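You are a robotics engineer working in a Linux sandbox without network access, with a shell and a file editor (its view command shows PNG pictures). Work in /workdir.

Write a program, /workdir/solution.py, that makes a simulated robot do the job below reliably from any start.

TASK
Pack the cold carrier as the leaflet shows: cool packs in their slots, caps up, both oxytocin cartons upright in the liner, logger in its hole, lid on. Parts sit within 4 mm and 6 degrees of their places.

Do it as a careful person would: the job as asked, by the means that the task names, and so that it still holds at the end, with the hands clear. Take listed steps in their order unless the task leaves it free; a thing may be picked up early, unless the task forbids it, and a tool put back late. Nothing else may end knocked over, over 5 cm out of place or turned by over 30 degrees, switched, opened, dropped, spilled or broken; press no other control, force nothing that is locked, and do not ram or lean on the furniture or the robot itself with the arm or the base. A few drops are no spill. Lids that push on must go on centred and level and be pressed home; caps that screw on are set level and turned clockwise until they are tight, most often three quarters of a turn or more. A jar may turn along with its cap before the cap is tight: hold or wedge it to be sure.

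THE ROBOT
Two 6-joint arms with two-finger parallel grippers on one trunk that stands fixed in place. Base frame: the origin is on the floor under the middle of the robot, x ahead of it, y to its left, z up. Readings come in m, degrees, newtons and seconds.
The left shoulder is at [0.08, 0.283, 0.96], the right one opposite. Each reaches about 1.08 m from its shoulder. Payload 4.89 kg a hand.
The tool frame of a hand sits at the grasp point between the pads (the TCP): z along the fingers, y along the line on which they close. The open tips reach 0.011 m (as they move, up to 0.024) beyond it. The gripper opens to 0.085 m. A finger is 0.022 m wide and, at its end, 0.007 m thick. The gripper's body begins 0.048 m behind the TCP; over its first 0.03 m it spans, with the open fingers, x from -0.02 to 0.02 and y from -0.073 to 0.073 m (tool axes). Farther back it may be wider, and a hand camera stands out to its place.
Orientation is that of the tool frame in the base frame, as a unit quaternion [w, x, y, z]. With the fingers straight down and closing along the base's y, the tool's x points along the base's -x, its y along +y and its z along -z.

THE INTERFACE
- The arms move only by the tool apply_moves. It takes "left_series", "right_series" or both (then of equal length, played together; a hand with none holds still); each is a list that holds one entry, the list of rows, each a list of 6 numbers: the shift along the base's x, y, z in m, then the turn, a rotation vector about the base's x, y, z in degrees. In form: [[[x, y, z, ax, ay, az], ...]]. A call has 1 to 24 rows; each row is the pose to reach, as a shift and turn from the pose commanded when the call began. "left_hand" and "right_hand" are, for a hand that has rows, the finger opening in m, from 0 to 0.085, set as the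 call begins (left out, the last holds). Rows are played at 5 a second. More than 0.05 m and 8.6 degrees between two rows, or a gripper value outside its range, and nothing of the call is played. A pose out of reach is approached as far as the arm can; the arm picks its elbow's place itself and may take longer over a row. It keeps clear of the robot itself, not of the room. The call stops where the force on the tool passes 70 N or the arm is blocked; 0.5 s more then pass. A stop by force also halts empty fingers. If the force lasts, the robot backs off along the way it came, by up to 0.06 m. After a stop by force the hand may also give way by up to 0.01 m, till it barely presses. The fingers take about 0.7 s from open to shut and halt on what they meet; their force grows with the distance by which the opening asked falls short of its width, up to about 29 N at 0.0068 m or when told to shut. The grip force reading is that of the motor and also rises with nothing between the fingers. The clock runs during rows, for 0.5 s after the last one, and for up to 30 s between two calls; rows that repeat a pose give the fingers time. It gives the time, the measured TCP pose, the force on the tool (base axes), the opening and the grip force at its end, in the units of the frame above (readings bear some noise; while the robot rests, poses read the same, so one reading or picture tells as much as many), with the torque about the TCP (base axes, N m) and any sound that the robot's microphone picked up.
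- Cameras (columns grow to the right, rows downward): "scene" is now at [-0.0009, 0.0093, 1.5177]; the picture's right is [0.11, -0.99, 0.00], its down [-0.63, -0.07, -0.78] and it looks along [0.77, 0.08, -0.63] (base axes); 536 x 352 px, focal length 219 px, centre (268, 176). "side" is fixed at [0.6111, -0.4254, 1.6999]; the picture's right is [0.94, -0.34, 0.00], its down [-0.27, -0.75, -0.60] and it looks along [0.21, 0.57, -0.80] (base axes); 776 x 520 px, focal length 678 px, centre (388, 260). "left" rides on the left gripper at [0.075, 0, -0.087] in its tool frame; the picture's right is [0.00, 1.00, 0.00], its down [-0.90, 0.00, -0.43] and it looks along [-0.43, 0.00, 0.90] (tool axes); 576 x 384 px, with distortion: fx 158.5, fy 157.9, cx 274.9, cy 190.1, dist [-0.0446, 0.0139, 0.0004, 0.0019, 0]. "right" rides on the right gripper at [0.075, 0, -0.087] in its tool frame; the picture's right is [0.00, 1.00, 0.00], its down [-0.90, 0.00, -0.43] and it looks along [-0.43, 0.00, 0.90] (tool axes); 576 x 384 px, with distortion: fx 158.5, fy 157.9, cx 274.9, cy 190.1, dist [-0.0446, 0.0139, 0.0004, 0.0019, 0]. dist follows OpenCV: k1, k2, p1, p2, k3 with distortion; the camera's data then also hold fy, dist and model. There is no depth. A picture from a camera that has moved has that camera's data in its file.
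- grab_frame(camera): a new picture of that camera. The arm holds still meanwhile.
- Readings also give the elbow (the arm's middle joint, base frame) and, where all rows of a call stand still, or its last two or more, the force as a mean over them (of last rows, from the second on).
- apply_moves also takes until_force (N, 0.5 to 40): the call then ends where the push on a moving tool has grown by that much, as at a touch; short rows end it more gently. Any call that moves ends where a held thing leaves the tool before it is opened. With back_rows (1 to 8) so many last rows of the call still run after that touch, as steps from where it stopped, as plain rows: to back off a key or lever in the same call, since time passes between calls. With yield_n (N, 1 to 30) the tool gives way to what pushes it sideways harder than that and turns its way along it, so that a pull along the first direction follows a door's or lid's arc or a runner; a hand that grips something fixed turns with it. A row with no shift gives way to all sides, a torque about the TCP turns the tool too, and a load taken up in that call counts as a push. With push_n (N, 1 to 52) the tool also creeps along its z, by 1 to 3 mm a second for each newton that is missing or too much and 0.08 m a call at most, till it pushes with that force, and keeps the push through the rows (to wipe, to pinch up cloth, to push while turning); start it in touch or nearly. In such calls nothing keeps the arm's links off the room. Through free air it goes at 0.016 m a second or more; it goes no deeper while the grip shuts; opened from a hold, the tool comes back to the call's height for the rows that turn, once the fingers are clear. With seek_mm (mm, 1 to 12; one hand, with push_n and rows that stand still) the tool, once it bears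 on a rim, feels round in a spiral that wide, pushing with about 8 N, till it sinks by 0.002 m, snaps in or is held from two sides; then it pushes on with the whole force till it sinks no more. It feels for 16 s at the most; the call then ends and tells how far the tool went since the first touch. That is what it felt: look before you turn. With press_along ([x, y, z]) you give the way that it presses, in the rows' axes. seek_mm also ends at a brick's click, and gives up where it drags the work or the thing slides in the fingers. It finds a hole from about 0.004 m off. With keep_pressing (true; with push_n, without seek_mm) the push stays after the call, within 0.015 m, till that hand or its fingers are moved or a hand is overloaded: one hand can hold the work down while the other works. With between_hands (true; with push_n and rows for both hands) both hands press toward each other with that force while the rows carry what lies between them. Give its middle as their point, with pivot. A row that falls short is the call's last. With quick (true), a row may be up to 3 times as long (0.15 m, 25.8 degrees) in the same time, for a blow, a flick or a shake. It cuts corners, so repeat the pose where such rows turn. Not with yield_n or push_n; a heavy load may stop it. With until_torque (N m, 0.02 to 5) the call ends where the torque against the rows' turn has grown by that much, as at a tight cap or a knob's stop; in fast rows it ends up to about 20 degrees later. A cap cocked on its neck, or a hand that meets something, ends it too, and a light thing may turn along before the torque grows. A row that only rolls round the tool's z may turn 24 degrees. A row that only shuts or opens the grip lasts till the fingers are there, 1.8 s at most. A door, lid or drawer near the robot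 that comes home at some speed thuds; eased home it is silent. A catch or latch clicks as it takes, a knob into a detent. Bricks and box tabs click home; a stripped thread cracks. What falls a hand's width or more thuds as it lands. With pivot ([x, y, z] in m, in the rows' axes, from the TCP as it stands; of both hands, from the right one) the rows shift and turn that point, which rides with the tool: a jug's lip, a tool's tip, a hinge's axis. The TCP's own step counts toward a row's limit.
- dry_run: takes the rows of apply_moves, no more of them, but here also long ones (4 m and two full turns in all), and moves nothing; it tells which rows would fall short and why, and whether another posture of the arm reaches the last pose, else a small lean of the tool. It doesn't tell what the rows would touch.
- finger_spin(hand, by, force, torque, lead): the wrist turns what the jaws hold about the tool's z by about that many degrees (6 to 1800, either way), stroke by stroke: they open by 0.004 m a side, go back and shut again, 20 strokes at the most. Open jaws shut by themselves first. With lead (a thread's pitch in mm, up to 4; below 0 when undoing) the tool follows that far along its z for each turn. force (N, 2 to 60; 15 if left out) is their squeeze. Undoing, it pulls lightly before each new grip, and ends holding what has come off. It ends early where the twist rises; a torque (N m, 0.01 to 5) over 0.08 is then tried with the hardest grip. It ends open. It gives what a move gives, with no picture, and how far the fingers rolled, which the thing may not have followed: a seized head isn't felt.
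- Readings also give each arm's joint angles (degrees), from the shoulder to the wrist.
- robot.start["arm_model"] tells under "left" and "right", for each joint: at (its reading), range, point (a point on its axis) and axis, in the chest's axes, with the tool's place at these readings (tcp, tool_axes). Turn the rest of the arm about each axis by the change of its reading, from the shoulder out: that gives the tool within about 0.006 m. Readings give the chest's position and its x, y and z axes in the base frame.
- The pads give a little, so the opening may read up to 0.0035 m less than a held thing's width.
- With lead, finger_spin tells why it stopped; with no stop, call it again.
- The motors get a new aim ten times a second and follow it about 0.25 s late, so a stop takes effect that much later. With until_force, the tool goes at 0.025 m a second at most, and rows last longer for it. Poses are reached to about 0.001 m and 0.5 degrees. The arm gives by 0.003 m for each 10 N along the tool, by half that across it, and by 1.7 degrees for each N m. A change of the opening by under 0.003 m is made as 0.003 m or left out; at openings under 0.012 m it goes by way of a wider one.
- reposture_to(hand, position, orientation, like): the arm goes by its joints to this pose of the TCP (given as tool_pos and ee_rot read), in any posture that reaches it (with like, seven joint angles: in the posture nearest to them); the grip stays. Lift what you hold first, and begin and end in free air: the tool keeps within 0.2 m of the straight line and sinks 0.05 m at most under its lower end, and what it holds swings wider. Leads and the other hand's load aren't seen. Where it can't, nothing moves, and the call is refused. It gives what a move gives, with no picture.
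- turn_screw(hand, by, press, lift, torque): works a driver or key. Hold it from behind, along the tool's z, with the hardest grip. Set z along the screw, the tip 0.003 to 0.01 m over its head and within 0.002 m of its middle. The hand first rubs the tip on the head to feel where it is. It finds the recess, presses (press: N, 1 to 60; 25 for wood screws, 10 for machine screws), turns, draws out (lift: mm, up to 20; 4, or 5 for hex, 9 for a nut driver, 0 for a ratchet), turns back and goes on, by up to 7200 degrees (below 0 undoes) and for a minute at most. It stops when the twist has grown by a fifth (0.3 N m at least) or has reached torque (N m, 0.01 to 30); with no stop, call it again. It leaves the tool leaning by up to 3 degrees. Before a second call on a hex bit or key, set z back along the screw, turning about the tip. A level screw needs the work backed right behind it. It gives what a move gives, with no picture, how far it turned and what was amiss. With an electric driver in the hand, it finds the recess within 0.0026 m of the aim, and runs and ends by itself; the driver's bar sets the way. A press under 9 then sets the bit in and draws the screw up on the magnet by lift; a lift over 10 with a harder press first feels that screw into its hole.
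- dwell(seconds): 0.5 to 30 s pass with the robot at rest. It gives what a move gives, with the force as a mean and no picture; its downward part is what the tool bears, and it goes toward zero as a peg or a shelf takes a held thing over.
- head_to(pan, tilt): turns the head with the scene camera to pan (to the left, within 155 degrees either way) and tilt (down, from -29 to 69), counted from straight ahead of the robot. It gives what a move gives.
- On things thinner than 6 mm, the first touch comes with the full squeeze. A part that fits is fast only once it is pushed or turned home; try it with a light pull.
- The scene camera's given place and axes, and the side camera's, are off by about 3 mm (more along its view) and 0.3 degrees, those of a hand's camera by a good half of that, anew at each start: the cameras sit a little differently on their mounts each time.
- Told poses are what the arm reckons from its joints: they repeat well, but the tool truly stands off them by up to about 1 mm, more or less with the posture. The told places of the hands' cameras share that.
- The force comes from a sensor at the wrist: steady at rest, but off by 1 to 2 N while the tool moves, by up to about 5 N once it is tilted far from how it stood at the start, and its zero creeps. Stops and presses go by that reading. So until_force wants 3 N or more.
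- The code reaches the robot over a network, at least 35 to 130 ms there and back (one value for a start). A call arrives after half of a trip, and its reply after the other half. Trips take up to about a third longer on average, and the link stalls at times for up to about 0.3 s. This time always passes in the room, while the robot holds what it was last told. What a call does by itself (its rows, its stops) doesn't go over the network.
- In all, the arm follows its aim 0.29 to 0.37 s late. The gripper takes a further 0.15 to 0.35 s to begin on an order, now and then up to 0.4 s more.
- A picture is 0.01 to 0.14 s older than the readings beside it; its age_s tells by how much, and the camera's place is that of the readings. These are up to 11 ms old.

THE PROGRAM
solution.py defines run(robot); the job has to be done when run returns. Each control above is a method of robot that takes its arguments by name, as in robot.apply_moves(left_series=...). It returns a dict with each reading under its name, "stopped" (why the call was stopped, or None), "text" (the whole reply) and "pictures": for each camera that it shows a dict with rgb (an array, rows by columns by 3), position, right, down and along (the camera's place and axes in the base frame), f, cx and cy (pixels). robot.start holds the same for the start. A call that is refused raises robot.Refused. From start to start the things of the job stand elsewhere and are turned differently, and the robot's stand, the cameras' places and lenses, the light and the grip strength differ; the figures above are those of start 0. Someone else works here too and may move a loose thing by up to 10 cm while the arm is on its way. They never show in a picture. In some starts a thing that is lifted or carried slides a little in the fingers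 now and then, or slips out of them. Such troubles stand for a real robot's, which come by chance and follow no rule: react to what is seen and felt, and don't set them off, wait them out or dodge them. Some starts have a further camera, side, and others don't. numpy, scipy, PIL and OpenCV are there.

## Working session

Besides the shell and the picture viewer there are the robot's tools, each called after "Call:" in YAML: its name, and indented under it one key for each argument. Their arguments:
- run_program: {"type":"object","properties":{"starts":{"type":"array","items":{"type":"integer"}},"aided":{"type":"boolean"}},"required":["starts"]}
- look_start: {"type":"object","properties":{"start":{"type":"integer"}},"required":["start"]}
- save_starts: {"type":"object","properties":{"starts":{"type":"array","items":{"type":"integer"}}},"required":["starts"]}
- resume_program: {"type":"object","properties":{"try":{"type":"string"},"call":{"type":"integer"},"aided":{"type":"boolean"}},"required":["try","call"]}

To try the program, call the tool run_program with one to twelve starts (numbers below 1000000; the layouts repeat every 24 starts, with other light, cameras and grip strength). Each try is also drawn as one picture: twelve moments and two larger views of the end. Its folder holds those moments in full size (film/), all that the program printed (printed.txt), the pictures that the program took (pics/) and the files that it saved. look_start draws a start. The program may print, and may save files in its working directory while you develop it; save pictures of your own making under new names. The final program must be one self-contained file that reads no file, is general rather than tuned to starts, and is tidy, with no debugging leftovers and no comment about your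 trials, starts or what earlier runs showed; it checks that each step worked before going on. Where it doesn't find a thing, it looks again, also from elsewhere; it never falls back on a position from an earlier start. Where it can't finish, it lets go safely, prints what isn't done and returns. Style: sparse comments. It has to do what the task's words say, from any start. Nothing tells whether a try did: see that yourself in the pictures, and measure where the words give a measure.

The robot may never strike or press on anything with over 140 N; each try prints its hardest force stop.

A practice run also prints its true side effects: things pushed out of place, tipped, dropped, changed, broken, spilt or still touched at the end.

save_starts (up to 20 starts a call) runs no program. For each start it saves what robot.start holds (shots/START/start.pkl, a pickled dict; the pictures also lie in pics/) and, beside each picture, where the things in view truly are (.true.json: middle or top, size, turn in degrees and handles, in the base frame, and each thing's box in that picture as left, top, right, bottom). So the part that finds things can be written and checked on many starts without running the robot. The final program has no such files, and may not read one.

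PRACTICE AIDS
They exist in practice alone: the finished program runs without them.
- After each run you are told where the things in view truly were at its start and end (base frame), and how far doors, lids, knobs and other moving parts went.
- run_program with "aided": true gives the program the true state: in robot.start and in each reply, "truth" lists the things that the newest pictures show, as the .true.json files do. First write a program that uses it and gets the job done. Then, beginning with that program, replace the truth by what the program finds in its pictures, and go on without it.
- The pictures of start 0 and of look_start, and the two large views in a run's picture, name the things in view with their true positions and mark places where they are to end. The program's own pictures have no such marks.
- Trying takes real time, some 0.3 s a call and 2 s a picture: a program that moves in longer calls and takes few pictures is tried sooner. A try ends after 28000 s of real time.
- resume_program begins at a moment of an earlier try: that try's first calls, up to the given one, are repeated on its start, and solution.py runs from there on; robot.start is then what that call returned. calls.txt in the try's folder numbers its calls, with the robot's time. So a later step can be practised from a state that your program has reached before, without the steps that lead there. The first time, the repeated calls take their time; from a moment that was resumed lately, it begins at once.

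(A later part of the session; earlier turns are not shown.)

```bash
cd /workdir && cat dev/p3_vision.py
```

```text
# ---------------------------------------------------------------- seeing

HUES = {"teal": (163, 198, 0.25), "blue": (203, 240, 0.3), "purple": (255, 320, 0.2),
        "yellow": (35, 62, 0.45), "orange": (8, 33, 0.42)}


def ramp(v, lo, hi):
    return np.clip((v - lo) / (hi - lo), 0, 1)


def colour_maps(rgb):
    """White-balanced picture and, for each colour, how surely a pixel shows it."""
    img = rgb.astype(np.float32)
    top, low = img.max(2), img.min(2)
    pale = (top - low < 0.3 * top) & (top < 250)
    pale &= top >= np.percentile(top[pale], 70)
    img /= np.median(img[pale], axis=0)
    hue, sat, val = cv2.split(cv2.cvtColor(cv2.GaussianBlur(img, (0, 0), 0.6), cv2.COLOR_RGB2HSV))
    maps = {name: ramp(hue, lo - 4, lo + 2) * ramp(hue, hi + 4, hi - 2) * ramp(sat, s - 0.08, s + 0.08)
            * ramp(sat * val, 0.03, 0.07) for name, (lo, hi, s) in HUES.items()}
    plain = 1 - np.minimum(sum(maps.values()), 1)
    maps["dark"] = plain * ramp(val, 0.52, 0.4)
    maps["white"] = plain * ramp(val, 0.3, 0.42)
    maps["near blue"] = cv2.dilate(maps["blue"], np.ones((7, 7), np.uint8))
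    return img, maps


def sample(img, uv):
    at = np.clip(uv, -9, 9999).astype(np.float32).reshape(len(uv), -1, 2)
    values = cv2.remap(img, at, None, cv2.INTER_LINEAR, borderMode=cv2.BORDER_REPLICATE)
    return values.reshape(uv.shape[:-1] + img.shape[2:])


def camera_pose(pic):
    u, _, vt = np.linalg.svd(np.array([pic["right"], pic["down"], pic["along"]], float).T)
    return frame(u @ vt, pic["position"])


class View:
    """A picture, its camera's pose and the robot's parts that stand in its way."""

    def __init__(self, pic):
        self.told = self.pose = camera_pose(pic)
        self.focal = np.array([pic["f"], pic.get("fy", pic["f"])])
        self.centre = np.array([pic["cx"], pic["cy"]])
        self.dist = np.array(pic.get("dist", np.zeros(5)), float)
        self.img, self.maps = colour_maps(pic["rgb"])
        self.size = np.array(self.img.shape[1::-1])
        self.blind = np.zeros(self.img.shape[:2], np.float32)

    @property
    def eye(self):
        return self.pose[:3, 3]

    def local(self, points):
        return (points - self.eye) @ self.pose[:3, :3]

    def lens(self, c):
        depth = np.maximum(c[..., 2], 5 * MM)
        x, y = c[..., 0] / depth, c[..., 1] / depth
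        k1, k2, p1, p2, k3 = self.dist
        r = np.minimum(x * x + y * y, 7)
        bent = (x * k + 2 * p1 * x * y + p2 * (r + 2 * x * x), y * k + p1 * (r + 2 * y * y) + 2 * p2 * x * y)
        return np.stack(bent, -1) * self.focal + self.centre

    def project(self, points):
        return self.lens(self.local(points))

    def shows(self, uv):
        return ((uv > 3) & (uv < self.size - 4)).all(-1) & (sample(self.blind, uv) < 0.5)

    def cover(self, boxes, grow=0):
        """Mask of the pixels that these boxes cover."""
        mask = np.zeros(self.img.shape[:2], np.uint8)
        for block in boxes:
            c = self.local(shell(block, max(block[1].max() / 2, MM)))
            c = c[c[:, 2] > 8 * MM]
            if len(c) > 2:
                uv = np.clip(self.lens(c), -3000, 3000)
                cv2.fillConvexPoly(mask, cv2.convexHull(np.round(uv).astype(np.int32)), 1)
        return cv2.dilate(mask, np.ones((2 * grow + 1,) * 2, np.uint8)).astype(np.float32)

    def without(self, boxes):
        view = copy.copy(self)
        view.blind = np.maximum(self.blind, self.cover(boxes, 1))
        return view

    def outline(self, points, spacing):
        """Evenly spaced points on the outline of a convex body, and the outward image normals there."""
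        depth = self.local(points)[:, 2:] - 40 * MM
        front = depth[:, 0] > 0
        if not front.any():
            return np.zeros((0, 3)), np.zeros((0, 2))
        a, share = points[front, None], depth[front, None] / (depth[front, None] - depth[~front])
        points = np.vstack([points[front], (a + (points[~front] - a) * share).reshape(-1, 3)])
        c = self.local(points)
        ring = cv2.convexHull((c[:, :2] / c[:, 2:]).astype(np.float32), returnPoints=False)[:, 0]
        a, b = points[ring], points[np.roll(ring, -1)]
        side = self.project(b) - self.project(a)
        length = np.linalg.norm(side, axis=1)
        ends = np.cumsum(length)
        s = np.arange(spacing / 2, ends[-1], max(min(spacing, ends[-1] / 24), ends[-1] / 300, 0.5))
        i = np.searchsorted(ends, s)
        near = [np.searchsorted(ends, (s + d) % ends[-1]) for d in (-1.5, 1.5)]
        straight = (unit(side[near[0]]) * unit(side[near[1]])).sum(1) > 0.7
        back = (ends[i] - s) / length[i]
        back /= back + (1 - back) * (c[ring, 2] / c[np.roll(ring, -1), 2])[i]
        p = b[i] + (a[i] - b[i]) * back[:, None]
        along = unit(self.project(p + 1e-4 * unit(b[i] - a[i])) - self.project(p))
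        return p[straight], np.c_[along[:, 1], -along[:, 0]][straight]

    def edge(self, uv, normal, inner, outer, reach):
        """Distance along each normal to where colour inner gives way, and whether it does."""
        steps = np.arange(-reach - 2, reach + 2.01, 0.5)
        line = uv[:, None] + steps[None, :, None] * normal[:, None]
        own = sample(self.maps[inner], line)
        other = sample(self.maps[outer], line) if outer else 1 - own
        rgb = sample(self.img, line)
        jump = np.linalg.norm(rgb[:, 6:-2] - rgb[:, 2:-6], axis=2)
        fits = np.minimum(own[:, :-8] + own[:, 1:-7], other[:, 8:] + other[:, 7:-1]) / 2
        score = ramp(fits, 0.3, 0.7) * np.sqrt(jump) / (1 + (steps[4:-4] / (reach + 1)) ** 2)
        best = score.argmax(1)
        rows = np.arange(len(uv))
        found = (fits[rows, best] > 0.45) & (jump[rows, best] > 0.04)
        d = steps[4:-4][best]
        window = np.linspace(-2, 2, 9)
        for _ in range(3):
            rgb = sample(self.img, uv[:, None] + (d[:, None] + window)[..., None] * normal[:, None])
            rgb -= rgb.mean(2, keepdims=True) * (inner != "dark")
            span = rgb[:, 0] - rgb[:, -1]
            share = ((rgb - rgb[:, -1:]) * span[:, None]).sum(2) / np.maximum((span ** 2).sum(1), 1e-6)[:, None]
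            d = d + np.clip((np.clip(share, -0.2, 1.2).sum(1) - 0.5) / 2 - 2, -0.7, 0.7)
        return d, found


class Others:
    """What may hide a thing, and what has its colour, so that no edge shows against it."""

    def __init__(self, blocks=(), alike=()):
        self.solid, self.wide, self.alike = (
            Boxes(moved(np.eye(4), b, grow * MM)) for b, grow in ((blocks, 0.7), (blocks, 3), (alike, 3)))

    def blur(self, eye, points):
        return self.wide.hide(eye, points, -8 * MM) | self.alike.hide(eye, points, 1)


class Match:
    """Points of a model's outlines, paired with the edges found for them in one view."""

    def __init__(self, view, model, pose, others, reach):
        self.view, self.tried = view, 0
        rows = [np.zeros((0, 8))]
        eye = place(inv(pose), view.eye)
        shown = [o for o in model.outlines if o[3] is None or unit(eye - o[0][0]) @ o[3] > 0.15]
        traced = [view.outline(place(pose, o[0]), 2.5) for o in shown]
        for (p, normal), (_, inner, outer, _, core, sure) in zip(traced, shown):
            if not len(p):
                continue
            uv, local = view.project(p), place(inv(pose), p)
            rest = view.project(np.vstack([np.zeros((0, 3))] + [q for q, _ in traced if q is not p]))
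            keep = np.linalg.norm(uv[:, None] - rest, axis=2).min(1, initial=9) > (2.7 if len(rest) > 60 else 0)
            keep &= view.shows(uv) & ~others.solid.hide(view.eye, p) & ~core.hide(eye, local)
            if keep.any():
                local, uv, normal = local[keep], uv[keep], normal[keep]
                d, found = view.edge(uv, normal, inner, outer, reach)
                self.tried += sure * (found | ~others.blur(view.eye, p[keep])).sum()
                rows.append(np.c_[local, uv + d[:, None] * normal, normal, np.full(len(d), sure)][found])
        rows = np.vstack(rows)
        self.points, self.uv, self.normal, self.sure = rows[:, :3], rows[:, 3:5], rows[:, 5:7], rows[:, 7] > 0

    def error(self, pose, camera=None):
        camera = self.view.pose if camera is None else camera
        return ((self.view.lens(place(inv(camera) @ pose, self.points)) - self.uv) * self.normal).sum(1)


def spread(x, y, z, ax, ay, az):
    """How far a pose may be off: shifts in millimetres, turns in degrees."""
    return np.r_[np.array([x, y, z]) * MM, np.radians([ax, ay, az])]


RESTING = spread(20, 20, 0.8, 0.1, 0.1, 20)
FREE = spread(15, 15, 15, 15, 15, 20)


def settle(errors, x, scale):
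    """Robust least squares on pixel errors: x, counted in spreads with the edges' bias last, and its covariance."""
    for _ in range(3):
        r = errors(x)
        slope = np.array([errors(x + 1e-3 * e) - r for e in np.eye(len(x))]) * 1e3
        slope[-1] = 0.1
        r = r + 0.1 * x[-1]
        weighted = slope * 2 / (1 + (r / scale) ** 2)
        covariance = np.linalg.inv(weighted @ slope.T + np.eye(len(x)))
        x = x - covariance @ (weighted @ r + x)
    return x, covariance


def agreement(model, poses, views, others=None, stride=1):
    """For each pose, how well its visible faces show their colours, and their area in pixels."""
    poses = np.array(poses)
    if len(poses) > 1000:
        return np.hstack([agreement(model, p, views, others, stride) for p in np.array_split(poses, 2)])
    rot, colours = poses[:, :3, :3].transpose(0, 2, 1), model.colours[::stride]
    points, normals = model.points[::stride] @ rot + poses[:, None, :3, 3], model.normals[::stride] @ rot
    kinds = {colour: colours == colour for colour in set(colours)}
    right, seen = np.zeros((2, len(kinds), len(poses)))
    for view in views:
        back, uv = view.eye - points, view.project(points)
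        range2 = np.einsum("kni,kni->kn", back, back)
        area = np.maximum(np.einsum("kni,kni->kn", back, normals), 0) / (range2 * np.sqrt(range2))
        area *= model.area / len(colours) * view.focal.prod() * view.shows(uv)
        if others:
            area *= ~others.solid.hide(view.eye, points.reshape(-1, 3)).reshape(area.shape)
        for n, (colour, own) in enumerate(kinds.items()):
            right[n] += (area[:, own] * sample(view.maps[colour], uv[:, own])).sum(1)
            seen[n] += area[:, own].sum(1)
    shares = np.log(0.1 + 0.9 * right / np.maximum(seen, 1e-9))
    return np.array([np.exp(((seen * shares).sum(0) - 4) / (seen.sum(0) + 10)), seen.sum(0)])


class Fit:
    """The pose near a guess at which a model's outlines meet the pictures' edges, and how well they do."""

    def __init__(self, model, guess, views, others, sigma, anchor, reaches=(5, 3, 2)):
        rest = inv(anchor) @ guess

        def pose(x):
            return anchor @ twist(x[:6] * sigma) @ rest

        def errors(x):
            return np.concatenate([m.error(pose(x)) for m in matches])

        areas = [agreement(model, [guess], [v], others)[1][0] for v in views]
        views = [views[i] for i in np.argsort(areas)[::-1][:4]]
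        x = np.zeros(7)
        for reach in reaches:
            matches = [Match(v, model, pose(x), others, reach) for v in views]
            x, covariance = settle(errors, x, reach / 3)
        self.doubt = np.sqrt(np.diag(covariance)[:2] @ sigma[:2] ** 2)
        self.pose, self.surprise, off = pose(x), x @ x, np.abs(errors(x))
        self.evidence = np.exp(-(off / 0.7) ** 2).sum()
        (self.fill,), (self.area,) = agreement(model, [self.pose], views, others)
        self.edges = (off < 1)[np.concatenate([m.sure for m in matches])].sum()
        tried = sum(m.tried for m in matches)
        self.support = self.edges / max(tried, 1)
        self.score = self.fill * self.support
        self.rank = self.score * self.edges / (self.edges + 25)
        self.good = self.fill > 0.55 and self.support > 0.55 and self.edges >= 12
        self.refuted = self.fill < 0.4 or self.support < 0.2 and tried > 30


def likely_places(model, centres, views):
    """Those of the centres round which most views show the model's colour."""
    hits, looks = np.zeros((2, len(centres)))
    for view in views:
        away = cv2.distanceTransform((view.maps[model.colour] < 0.4).astype(np.uint8), cv2.DIST_L2, 3)
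        for part in np.array_split(np.arange(len(centres)), len(centres) // 30000 + 1):
            uv = view.project(centres[part])
            pixel = np.linalg.norm(centres[part] - view.eye, axis=1) / view.focal[0]
            weight = view.shows(uv) / pixel ** 2
            hits[part] += weight * (sample(away, uv) < model.key_radius / pixel + 1.5)
            looks[part] += weight
    share = hits / (looks + 0.05 * looks.max() + 1)
    best = np.argsort(-share)[:1500]
    return centres[best[share[best] > max(0.25, 0.55 * share.max())]]


def merit(model, poses, views, others=None, stride=1):
    fill, area = agreement(model, poses, views, others, stride)
    return fill * area / (area + 0.05 * area.max() + 5)


def distinct(model, poses, merits, count):
    """The best of the poses, no two of them alike."""
    chosen, marks, least = [], np.zeros((0, 4, 1, 3)), np.clip(0.5 * model.size.min(), 14 * MM, 25 * MM)
    for pose in poses[np.argsort(-merits)[:900]]:
        mark = place(pose, model.corners)
        if len(chosen) < count and (np.linalg.norm(marks - mark, axis=3).min(2).max(1) > least).all():
            chosen.append(pose)
            marks = np.r_[marks, mark[None, :, None]]
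    return np.array(chosen)


def peaks(model, poses, views, others, count, jitter):
    """The poses that agree best with the views, each improved by trying small changes."""
    if not len(poses):
        return []
    poses, rng = np.array(poses), np.random.default_rng(0)
    poses = distinct(model, poses, merit(model, poses, views, stride=2), 3 * count)
    for scale in (1, 0.6, 0.35):
        changes = np.array([twist(v) for v in rng.normal(size=(30, 6)) * jitter * scale] + [np.eye(4)])
        middles = np.array([frame(pos=place(p, model.middle)) for p in poses])[:, None]
        tried = middles @ changes @ np.linalg.inv(middles) @ poses[:, None]
        merits = merit(model, tried.reshape(-1, 4, 4), views).reshape(len(poses), -1)
        poses = tried[np.arange(len(poses)), merits.argmax(1)]
    return list(distinct(model, poses, merit(model, poses, views, others), count))
```

```bash
cd /workdir && cat dev/p4_hand.py dev/p5_scene.py
```

```text
# ---------------------------------------------------------------- the hands

class Trouble(Exception):
    """A step didn't work out."""


CAMERA = np.array([75, 0, -87]) * MM
HAND_BODY = [box(-38, 38, -38, 38, -150, -66), box(-56, -30, -18, 18, -122, -84), box(30, 97, -17, 17, -118, -83)]
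WRIST = box(-55, 55, -55, 55, -330, -150)
OPENEST, SQUEEZE, SLACK = 85 * MM, 9 * MM, 7 * MM


def tip_reach(width):
    return np.interp(width / MM, [28, 57, 64, 85], [24, 20, 18, 11]) * MM


def jaws(width):
    """Boxes round the palm and the fingers, in the tool frame."""
    w, tip = width / 2 / MM, tip_reach(width) / MM
    finger = [(11, w, w + 7, tip - 6, tip), (11, w, w + 13, tip - 38, tip - 6),
              (20, w, w + 22, tip - 60, tip - 38), (20, w + 10, max(w + 33, 64), -100, tip - 44)]
    return [box(-20, 20, -38, 38, -70, -48)] + [
        box(-x, x, side * y0, side * y1, z0, z1) for side in (-1, 1) for x, y0, y1, z0, z1 in finger]


@functools.cache
def hand_shell(*widths):
    """Points on the hand at these openings (mm), in the tool frame."""
    blocks = HAND_BODY + [b for w in widths for b in jaws(w * MM)]
    return np.vstack([shell(b, 7.5 * MM if b[0][2, 3] > -15 * MM else 22 * MM) for b in blocks])


def hand_points(*widths):
    return hand_shell(*(round(w / MM) for w in widths))


class Hand:
    """One arm: its reach, its motion and its camera."""

    def __init__(self, robot, name):
        self.robot, self.name, self.reading = robot, name, robot.start
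        self.mount, self.held, self.held_width = np.eye(4), None, 0.0
        self.grip = self.taken = self.view = self.viewed_from = None
        camera = camera_pose(robot.start["pictures"][name])
        self.lever = (camera[:3, 3] - self.pose[:3, 3]) @ camera[:3, :3]
        arm = robot.start["arm_model"][name]
        point, axis = np.array(arm["point"]), np.array(arm["axis"])
        across = axis[1]
        self.base = point[0] + robot.start["chest position"]
        self.offset = (point[5] - point[0]) @ across
        self.length = sum(np.linalg.norm(np.cross(point[j] - point[i], across)) for i, j in ((1, 3), (3, 4)))
        self.link = np.linalg.norm(np.cross(point[5] - point[6], axis[6]))
        self.stem = abs((point[5] - arm["tcp"]) @ axis[6])
        self.roll_limit = min(np.abs(arm["range"][6])) - 7

    @property
    def pose(self):
        w, *v = self.reading[self.name + "_ee_rot"]
        return frame(Rotation.from_quat([*v, w]).as_matrix(), self.reading[self.name + "_tool_pos"])

    @property
    def width(self):
        return self.reading[self.name + "_grip_width"]

    @property
    def gripping(self):
        return abs(self.width - self.held_width) < 4 * MM and self.reading[self.name + "_grasp_force"] > 8

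    def points(self, *widths):
        """Points on the hand and on what it holds, in the tool frame."""
        own = hand_points(self.width, *widths)
        return np.vstack([own, place(self.grip, self.held.model.shell)]) if self.held else own

    def posture(self, tool):
        """How far the arm is stretched, its last joint's angle, and where its wrist joints are."""
        x, z = tool[:3, 0], tool[:3, 2]
        outer = tool[:3, 3] - self.stem * z - self.base
        bearing = np.arctan2(outer[1], outer[0]) - np.arcsin(self.offset / max(np.hypot(*outer[:2]), 0.2))
        across = np.array([-np.sin(bearing), np.cos(bearing), 0])
        link = unit(np.array([-z[2] * across[1], z[2] * across[0], z[0] * across[1] - z[1] * across[0]]))
        inner = outer - self.link * link
        wrist = inner - self.offset * across
        roll = np.degrees(np.arctan2(-link @ tool[:3, 1], -link @ x))
        return np.linalg.norm(wrist) / self.length, roll, np.array([outer, inner, wrist]) + self.base

    def strain(self, tool, obstacles=None):
        """The cost of standing in this pose; infinite if the arm can't."""
        stretch, roll, wrist = self.posture(tool)
        if stretch > 0.987 or abs(roll) > self.roll_limit or obstacles and obstacles.distance(wrist).min() < 0.075:
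            return np.inf
        lean = angle(tool[:3, 2], -Z)
        return lean / 50 + max(lean - 30, 0) / 10 + max(stretch - 0.955, 0) * 40 + abs(roll) / 400

    def play(self, poses, width=None, **options):
        """Move through the poses and come to rest; False if the way was cut short."""
        start, poses, stopped = self.pose, poses + poses[-1:] * 2, None
        if width is not None:
            options[self.name + "_hand"] = float(np.clip(width, 0, OPENEST))
        while poses and not stopped:
            count = len(poses) if len(poses) <= 22 else 19
            rows = [[*(p[:3, 3] - start[:3, 3]).tolist(), *np.degrees(rotvec(p @ inv(start))).tolist()]
                    for p in poses[:count]]
            try:
                self.reading = self.robot.apply_moves(**{self.name + "_series": [rows]}, **options)
            except self.robot.Refused as why:
                raise Trouble(f"a move was refused: {why}")
            start, poses, stopped = poses[count - 1], poses[count:], self.reading["stopped"]
        if stopped:
            self.reading = self.robot.dwell(seconds=0.5)
        if self.held:
            thing = self.held
            thing.pose = self.pose @ self.grip
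            if not self.gripping:
                thing.lost, self.held = True, None
                raise Trouble(f"the {thing.model.name} has left the fingers")
        return not stopped

    def line(self, goal, step=0.02, **options):
        return self.play(between(self.pose, goal, step=step), **options)

    def back_off(self):
        self.line(self.pose @ shift(z=-0.1))

    def open_to(self, width):
        self.play([self.pose] * 2, width)

    def hover(self, tool, ceiling, points=None):
        """The pose over this one at which hand and load are above the ceiling."""
        points = self.points() if points is None else points
        return raised(tool, max(ceiling - place(tool, points)[:, 2].min(), 0))

    def route(self, goal, ceiling, width=None):
        """A way above the ceiling that keeps the arm within its reach and its last joint's range."""
        start, points = self.pose, self.points(width or self.width)
        back = unit((self.base - (start[:3, 3] + goal[:3, 3]) / 2) * [1, 1, 0])
        axes = [Z, start[:3, 2]] if self.held else [start[:3, 2]]
        floor = min([ceiling] + [place(t, points)[:, 2].min() for t in (start, goal)]) - 5 * MM
        most = max(0.99, self.posture(start)[0] + 0.003, self.posture(goal)[0] + 0.003)
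        bows = [up * Z + pull * back for pull in (0, 0.06, 0.15) for up in (0, 0.03, 0.08)]
        for axis, bow, laps in itertools.product(axes, bows, (0, 1, -1)):
            path = between(start, goal, axis, laps, bow, 0.03 if self.held else 0.045)
            stretch, roll = np.array([self.posture(t)[:2] for t in [start] + path]).T
            if (stretch.max() < most and np.abs(np.diff(roll)).max() < 90
                    and all(place(t, points)[:, 2].min() > floor for t in path)):
                return path
        raise Trouble(f"the {self.name} hand finds no way")

    def lift(self, ceiling):
        goal = self.hover(self.pose, ceiling)
        if not close(goal, self.pose, 4, 1) and not self.line(goal):
            raise Trouble(f"the {self.name} hand was stopped on its way up")

    def travel(self, goal, ceiling, width=None):
        self.lift(ceiling)
        goal = self.hover(goal, ceiling, self.points(width or self.width))
        if width is None and close(goal, self.pose, 3, 1.5):
            return
        if not self.play(self.route(goal, ceiling, width), width) or not close(self.pose, goal, 8, 4):
            raise Trouble(f"the {self.name} hand didn't get where it should")

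    def vantage(self, target, distance, spin, lean):
        """A pose from which the camera sees the target, leaning outward as far as the reach needs."""
        outward = heading(target - self.base)
        for more in range(0, 50, 5):
            tool = turn(Z, outward) @ turn(Y, -lean - more) @ turn(Z, spin) @ DOWN
            tool[:3, 3] = target - tool[:3, :3] @ (distance * unit(Z - 0.2 * X) + CAMERA)
            if self.strain(tool) < np.inf and self.posture(tool)[0] < 0.97:
                return tool

    def look(self):
        view = View(self.robot.grab_frame(camera=self.name)["pictures"][self.name])
        view.told[:3, 3] = self.pose[:3, 3] + view.told[:3, :3] @ self.lever
        view.pose = view.told @ self.mount
        view.blind = view.cover(moved(self.pose, jaws(self.width) + HAND_BODY[:1]), 2)
        self.view, self.viewed_from = view, self.pose
        return view

    def would_see(self, tool, points):
        """Which of the points would show from this pose, past the held thing."""
        points = place(self.viewed_from @ inv(tool), points)
        load = Boxes(moved(self.viewed_from @ self.grip, self.held.model.solids, 3 * MM))
        return self.view.shows(self.view.project(points)) & ~load.hide(self.view.eye, points)

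    def calibrate(self, views, guess, height_spread):
        """Find the camera's mount from views of the carrier; returns the carrier's pose, or None."""
        sigma = np.r_[spread(2.5, 2.5, 3, 0.3, 0.3, 0.3), spread(20, 20, height_spread, 0.1, 0.1, 20)]

        def solution(x):
            return twist(x[:6] * sigma[:6]), guess @ twist(x[6:12] * sigma[6:])

        def errors(x):
            mount, pose = solution(x)
            return np.concatenate([m.error(pose, m.view.told @ mount) for m in matches])

        x, pose = np.zeros(13), guess
        for reach in (5, 4, 3, 2, 2):
            matches = [Match(v, CARRIER, pose, Others(), reach) for v in views]
            x = settle(errors, x, reach / 3)[0]
            self.mount, pose = solution(x)
            for view in views:
                view.pose = view.told @ self.mount
        shares = [(np.abs(m.error(pose)) < 1).sum() / max(m.tried, 1) for m in matches]
        if min(shares) > 0.3 and np.median(shares) > 0.65:
            return pose


# ---------------------------------------------------------------- the scene

STAND_FLOOR = 4 * MM
KNOWN, SEATED = spread(2, 2, 2, 2, 2, 2), spread(1, 1, 1, 0.7, 0.7, 1.5)
UPRIGHT = [np.eye(4)]
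TOPPLED = [turn(X, 90), turn(X, -90), turn(Y, 90), turn(Y, -90), turn(X, 180)]
LEANING = [turn(axis, a) for axis in (X, Y) for a in (-60, -30, 30, 60, 120, -120)]


def clash(model, pose, boxes):
    """Whether the model in this pose would stand deep in one of the boxes."""
    return boxes.distance(place(pose, np.vstack([model.shell, model.middle]))).min() < -7 * MM


class Thing:
    def __init__(self, model, pose):
        self.model, self.pose = model, pose
        self.seat, self.stand, self.lost = None, None, False

    @property
    def middle(self):
        return place(self.pose, self.model.middle)

    @property
    def upright(self):
        return angle(self.pose[:3, 2], Z) < 10

    @property
    def solids(self):
        return [] if self.lost else moved(self.pose, self.model.solids)

    def near(self, pose, millimetres, degrees):
        turned = gap(self.pose, pose)[1] if self.model.symmetry else angle(self.pose[:3, 2], pose[:3, 2])
        return turned < degrees and np.linalg.norm(place(pose, self.model.middle) - self.middle) < millimetres * MM


class Scene:
    """What is known of the things on the bench. Packed things ride with the carrier."""

    def __init__(self, bench):
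        self.bench, self.things, self.walls, self.other_hand, self.ground = bench, [], [], [], None

    @property
    def carrier(self):
        return self.things[0]

    def all(self, model):
        return [t for t in self.things if t.model is model]

    def loose(self, model):
        return sorted((t for t in self.all(model) if t.seat is None), key=lambda t: t.middle[0])

    def put(self, thing, pose):
        thing.pose, thing.lost = pose, False
        if thing.model.stand and thing.upright and abs(pose[2, 3] - self.bench - STAND_FLOOR) < 2.5 * MM:
            thing.stand = moved(pose, [thing.model.stand])[0]
        for packed in self.things:
            if packed.seat is not None:
                packed.pose = self.carrier.pose @ packed.seat

    def blocks(self, *without):
        stands = [t.stand for t in self.things if t.stand]
        return [b for t in self.things if t not in without for b in t.solids] + stands + self.other_hand

    def cover(self, model, *without, more=()):
        alike = [b for t in self.things if t not in without and t.model.colour == model.colour for b in t.solids]
        return Others(self.blocks(*without) + list(more), alike)

    def obstacles(self, *without):
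        return Boxes(self.blocks(*without) + self.walls)

    def ceiling(self, *without):
        tops = [place(t.pose, t.model.shell)[:, 2].max() for t in self.things if t not in without and not t.lost]
        return max(tops + [self.bench + 0.11]) + 15 * MM

    def bound(self):
        """Take the bench as level under all things, and what lies behind the last of them as a wall."""
        points = np.vstack([place(t.pose, t.model.shell) for t in self.things])
        points = points[:, :2] if self.ground is None else np.vstack([points[:, :2], self.ground[:, 0]])
        self.ground = cv2.convexHull(points.astype(np.float32))
        near, far = points[:, 0].min() - 0.1, points[:, 0].max() + 0.04
        self.walls = [(shift(near + 0.5, 0, self.bench - 0.2), np.array([0.5, 1, 0.2])),
                      (shift(far, 0, self.bench) @ turn(Y, 12) @ shift(0.1), np.array([0.1, 1, 0.32]))]

    def fit(self, model, guess, views, without=(), reaches=(5, 3, 2), doubt=np.inf):
        """Fit a thing as resting flat on the bench or in its stand if it nearly does, else as free."""
        middle, stand, sigma = place(guess, model.middle), [], FREE
        axis = guess[:3, np.abs(guess[2, :3]).argmax()]
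        flat = twist(np.r_[0, 0, 0, np.cross(axis * np.sign(axis[2]), Z)]) @ frame(guess[:3, :3])
        flat = frame(pos=middle) @ flat @ shift(*-model.middle)
        low = place(flat, model.shell)[:, 2].min() - self.bench
        if abs(axis[2]) > np.cos(np.radians(2.5)) and abs(low - 2 * MM) < 5 * MM:
            guess, sigma = raised(flat, -low), RESTING
            if model.stand and flat[2, 2] > 0.9 and low > 2 * MM:
                guess = raised(guess, STAND_FLOOR)
                stand = moved(guess, [model.stand])
        others = self.cover(model, *without, more=stand)
        return Fit(model, guess, views, others, np.minimum(sigma, doubt), frame(pos=middle), reaches)

    def best_twin(self, model, pose, views, without, was=None):
        """Of the turns with the same outline, the one whose marks are seen, or else that nearest to how it was."""
        fits = [self.fit(model, pose @ turn(Z, a), views, without, (3, 2)) for a in model.twins]
        return max(fits, key=lambda f: f.evidence + (0 if was is None else 6 * f.pose[:3, 0] @ was[:3, 0]))

    def search(self, model, views, middle, span, postures=UPRIGHT, lifts=(0,), without=(), count=5, was=None):
        """Fits of the model within span of middle, the best first."""
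        pitch, level = np.clip(model.size.min() / 5, 5 * MM, 12 * MM), len(lifts) == 1
        line = np.arange(-span, span + pitch / 2, pitch)
        grid = np.stack(np.meshgrid(line, line, [0]), -1).reshape(-1, 3) + [middle[0], middle[1], self.bench]
        others = self.cover(model, *without)
        solid = Boxes([b for t in self.things if t not in without and (level or t.model not in (CARRIER, LINER))
                       for b in t.solids])
        known = [b for t in self.all(model) if t not in without for b in t.solids]
        fresh = [view.without(known) for view in views]
        jitter = spread(4, 4, 0, 0, 0, 5) if level else spread(4, 4, 4, *[10 * (len(postures) > 1)] * 2, 6)
        guesses = []
        for posture in postures:
            about, erect = posture @ shift(z=-model.key_height), posture[2, 2] == 1
            height = -place(about, model.shell)[:, 2].min() + STAND_FLOOR * bool(model.stand and erect)
            centres = likely_places(model, np.vstack([grid + (height + lift) * Z for lift in lifts]), fresh)
            centres = centres[solid.distance(centres) > 2 * MM]
            yaws = np.arange(0, 90 if model is CARRIER else model.symmetry or 1, 10) if erect else range(0, 360, 20)
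            poses = np.array([turn(Z, yaw) @ about for yaw in yaws])[None].repeat(len(centres), 0)
            poses[:, :, :3, 3] += centres[:, None]
            guesses += peaks(model, poses.reshape(-1, 4, 4), fresh, others, count, jitter)
        if len(guesses) > 2 * count:
            guesses = distinct(model, np.array(guesses), merit(model, guesses, fresh, others), 2 * count)
        rough = [self.fit(model, guess, views, without, (5, 4, 3)) for guess in guesses]
        fits = [self.best_twin(model, fit.pose, views, without, was) for fit in rough]
        return sorted((f for f in fits if not clash(model, f.pose, solid)), key=lambda f: -f.rank)

    def collect(self, model, count, views):
        """Add the things of this kind that the views show, up to count in all."""
        if len(self.all(model)) < count:
            for fit in self.search(model, views, self.carrier.middle, 0.4, count=2 * count + 3):
                taken = Boxes([b for t in self.things for b in t.solids])
                if fit.good and not clash(model, fit.pose, taken) and len(self.all(model)) < count:
                    self.things.append(Thing(model, fit.pose))
                    self.put(self.things[-1], fit.pose)
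        return len(self.all(model)) == count

    def gone(self, thing, view):
        """Whether the view shows that the thing isn't in its known place."""
        fit = self.fit(thing.model, thing.pose, [view], [thing], doubt=KNOWN)
        return fit.refuted or fit.good and not thing.near(fit.pose, 6, 6)

    def in_sight(self, thing, view):
        distance = np.linalg.norm(thing.middle - view.eye)
        whole = thing.model.area / 4 * view.focal.prod() / distance ** 2
        area = agreement(thing.model, [thing.pose], [view], self.cover(thing.model, thing))[1, 0]
        return distance < 0.4 and area > max(whole / 2, 100)

    def measure(self, thing, views, correct=True):
        """Whether these views show the thing in its known place, which they may then correct."""
        fit = self.fit(thing.model, thing.pose, views, [thing], doubt=KNOWN)
        there = fit.good and thing.near(fit.pose, 6, 6)
        if there and correct and fit.doubt < (0.5 if thing is self.carrier else 1.2) * MM:
            self.put(thing, fit.pose)
        return there

    def upended(self, thing, view):
        """Turn a liner's pose end for end if the view shows its shaded mouth, or its even base, at the wrong end."""
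        line = np.linspace(-30 * MM, 30 * MM, 13)
        for mouth in (0, 1) if thing.model is LINER else ():
            face = place(thing.pose, np.array([(x, y, mouth * LINER.size[2]) for x in line for y in line]))
            uv = view.project(face)
            seen = view.shows(uv) & ~self.cover(LINER, thing).wide.hide(view.eye, face)
            if unit(view.eye - face.mean(0)) @ thing.pose[:3, 2] * (2 * mouth - 1) > 0.45 and seen.mean() > 0.6:
                dim, bright = np.percentile(sample(view.img.sum(2), uv[seen]), [10, 90])
                if (dim < 0.55 * bright) != mouth:
                    thing.pose = thing.pose @ shift(z=LINER.size[2]) @ turn(X, 180)
                    return True
        return False

    def regain(self, thing, views, anyhow):
        """Seek a thing that isn't where it was: standing, or else lying or caught on others."""
        tries = [(UPRIGHT, (0,), 0.15)]
        if anyhow:
            tries = [(UPRIGHT + TOPPLED, (0,), 0.35), (UPRIGHT + TOPPLED + LEANING, np.arange(0, 0.125, 0.008), 0.2)]
        riders = [t for t in self.things if t is thing or thing is self.carrier and t.seat is not None]
        fits = []
        for postures, lifts, span in tries:
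            found = self.search(thing.model, views, thing.middle, span, postures, lifts, riders, was=thing.pose)
            fits += [f for f in found if f.good and (len(lifts) == 1 or f.score > 0.5)]
            fits.sort(key=lambda f: -f.rank * (1 + 0.1 * f.pose[2, 2]))
            if fits and fits[0].score > 0.7:
                break
        if fits:
            thing.stand = None if thing.pose[2, 3] < self.bench + 0.01 else thing.stand
            self.put(thing, fits[0].pose)
        return bool(fits)

    def free(self, model, seats):
        packed = [t.seat for t in self.all(model) if t.seat is not None]
        return [s for s in seats if all(gap(s, p)[0] > 0.01 for p in packed)]

    def aims(self, model, seats):
        """Where in the carrier to aim for these seats, in every turn that suits the model, with costs."""
        packed = [t.seat for t in self.all(CARTON) if t.seat is not None]
        if model is CARTON and packed:
            side, (x, y) = np.sign(seats[0][1, 3]), self.all(LINER)[0].seat[:2, 3]
            seats = [shift(x, (y + packed[0][1, 3] + side * 44.5 * MM) / 2, seats[0][2, 3])]
        turns = range(0, 360, min(model.symmetry, 180) or 30)
        return [(s @ turn(Z, a), 3 * (model.symmetry == 360 and a > 0)) for s in seats for a in turns]

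    def find_seated(self, thing, seats, views):
        """Look for the thing in these seats, home or caught on the way down."""
        model, others, best = thing.model, self.cover(thing.model, thing), (0, None)
        for seat, a, z in itertools.product(seats, model.twins, np.arange(0, 0.05, 4 * MM)):
            pose = raised(self.carrier.pose @ seat @ turn(Z, a), z)
            if agreement(model, [pose], views, others)[0, 0] > 0.5:
                fit = Fit(model, pose, views, others, SEATED, raised(pose, 0.05))
                weight = fit.good * fit.evidence * fit.score * (1 if z else 1.2) - fit.surprise / 3
                best = max(best, (weight, fit.pose), key=lambda b: b[0])
        if best[0]:
            self.put(thing, best[1])
        return best[0] > 0

    def seat_under(self, thing, seats):
        """The seat in which the thing stands, and how far it stands over its floor."""
        for seat, a in itertools.product(seats, range(0, 360, min(thing.model.symmetry, 180) or 360)):
            home = self.carrier.pose @ seat @ turn(Z, a)
            proud = thing.pose[2, 3] - home[2, 3]
            if thing.near(raised(home, proud), 3.8, 5.5):
                return seat, proud
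        return None, np.inf

    def rests(self, thing, shun=None):
        """Poses for the thing on free parts of the bench, away from shun, with costs."""
        model, blocks = thing.model, Boxes(self.blocks(thing) + (shun.solids if shun else []))
        corner, far = self.ground.min(0)[0], self.ground.max(0)[0]
        grid = np.array([(x, y, self.bench + 0.01) for x in np.arange(corner[0], far[0], 0.01)
                         for y in np.arange(corner[1], far[1], 0.01)])
        inside = np.array([cv2.pointPolygonTest(self.ground, tuple(p[:2]), True) for p in grid])
        space = np.minimum(blocks.distance(grid), inside + 0.025) * (inside > 0.015)
        spots = []
        for i in np.argsort(-space)[:400]:
            if space[i] > 0.015 and len(spots) < 5 and all(np.linalg.norm(grid[i] - p) > 0.04 for p in spots):
                spots.append(grid[i])
        postures = [turn(Z, heading(thing.pose[:3, 0]) + a) for a in range(0, 360, 30)]
        postures += [turn(Z, a) @ lying for a in range(0, 360, 90) for lying in TOPPLED[:4] if not thing.upright]
        goals = []
        for spot, posture in itertools.product(spots, postures):
            pose = frame(pos=spot) @ posture @ shift(*-model.middle)
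            pose = raised(pose, self.bench - place(pose, model.shell)[:, 2].min())
            room = blocks.room(place(pose, model.shell), 0.03)
            if room > 5 * MM:
                goals.append((pose, (0.03 - room) * 100 + 12 * (1 - pose[2, 2]) + 2 * pose[0, 2]))
        return goals


# ---------------------------------------------------------------- choosing a grip

Grip = namedtuple("Grip", "tool width cost")
Plan = namedtuple("Plan", "cost hand grip opening goal index")


@functools.cache
def grips(model):
    """Ways to hold a model: the tool's pose in its frame, the width held and what speaks against it."""
    along, across = np.meshgrid(np.arange(0.5, 37), np.arange(-10.5, 11))
    found = []
    for yaws, width, breadth, low, high in model.holds:
        for side in (0, 90, 180, 270):
            half, top = (breadth, (high - low) / 2) if side % 180 == 0 else ((high - low) / 2, breadth)
            offsets = (0, 0.35, -0.35, 0.6, -0.6, 0.8, -0.8) if half > 10 else (0,)
            for tilt, bite, offset in itertools.product(range(-50, 51, 5), (6, 10, 14, 17, 20), offsets):
                sin, cos = np.sin(np.radians(tilt)), np.cos(np.radians(tilt))
                u, z = offset * half + bite / 2 * sin / cos, top - bite
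                on = (abs(u - along * sin + across * cos) < half) & (abs(z + along * cos + across * sin) < top)
                depth = on.sum() / min(22, 2 * half, 2 * top)
                if depth < 9:
                    continue
                held = shift(u * MM, 0, z * MM) @ turn(Y, -tilt) @ DOWN @ shift(z=-tip_reach(width * MM))
                cost = 0.2 * (20 - min(depth, 20)) + 1.5 * abs(offset) * min(half / 30, 1) + 0.7 * (breadth > width)
                for yaw in yaws:
                    tool = shift(z=(low + high) / 2 * MM) @ turn(Z, yaw) @ turn(Y, side) @ held
                    eye = place(tool, CAMERA)
                    flank = (np.abs(eye[:2]) - model.size[:2] / 2).max() / max(eye[2], 0.05)
                    found.append(Grip(tool, width * MM, cost + 8 * np.clip(0.2 - flank, 0, 0.25)))
    return sorted(found, key=lambda g: g.cost)


def release_height(tool, width, obstacles):
    """How far over this pose the fingers are free to open."""
    return obstacles.rise(place(tool, hand_points(width, min(width + SLACK, OPENEST))), 1.5 * MM)


def plan(scene, hands, thing, goals, most_drop, choices):
    """The best hand, grip and goal for moving the thing; goals are (pose, cost)."""
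    obstacles, itself = scene.obstacles(thing), Boxes(thing.solids)
    ceiling, best, falls = scene.ceiling(thing), Plan(np.inf, *[None] * 5), {}

    def strain(hand, pose, grip):
        tool = pose @ grip.tool
        if tool[2, 2] > -np.cos(np.radians(58)) or hand.strain(tool) == np.inf:
            return np.inf
        lift = ceiling - place(pose, thing.model.shell)[:, 2].min()
        return max(hand.strain(tool, obstacles), hand.strain(raised(tool, max(lift, 0))))

    def fall(pose, grip):
        key = grip.width, (np.round(pose @ grip.tool, 4) + 0.0).tobytes()
        if key not in falls:
            drop = release_height(pose @ grip.tool, grip.width, obstacles) / MM
            falls[key] = 0.12 * drop + 0.2 * max(drop - 25, 0) if drop <= most_drop / MM else np.inf
        return falls[key]

    def entry(grip):
        tool, ways = thing.pose @ grip.tool, [(np.inf, None)]
        for play in (9, 6, 4):
            opening = min(grip.width + 2 * play * MM, OPENEST)
            room = obstacles.room(place(tool, hand_points(opening, grip.width))) / MM
            if room > 1.5 and itself.room(place(tool, hand_points(opening))) > 3 * MM:
                ways.append((0.6 * max(7 - room, 0) + 0.3 * (9 - play), opening))
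            if room > 7:
                break
        return min(ways, key=lambda w: w[0])

    for grip in choices:
        costs = [(grip.cost + strain(hand, thing.pose, grip), hand) for hand in hands if grip.cost < best.cost]
        if not any(cost < best.cost for cost, _ in costs):
            continue
        tight, opening = entry(grip)
        for (cost, hand), (index, (goal, extra)) in itertools.product(costs, enumerate(goals)):
            cost += tight + extra
            cost += strain(hand, goal, grip) if cost < best.cost else 0
            if cost < best.cost and cost + fall(goal, grip) < best.cost:
                best = Plan(cost + fall(goal, grip), hand, grip, opening, goal, index)
    return best if best.hand else None
```

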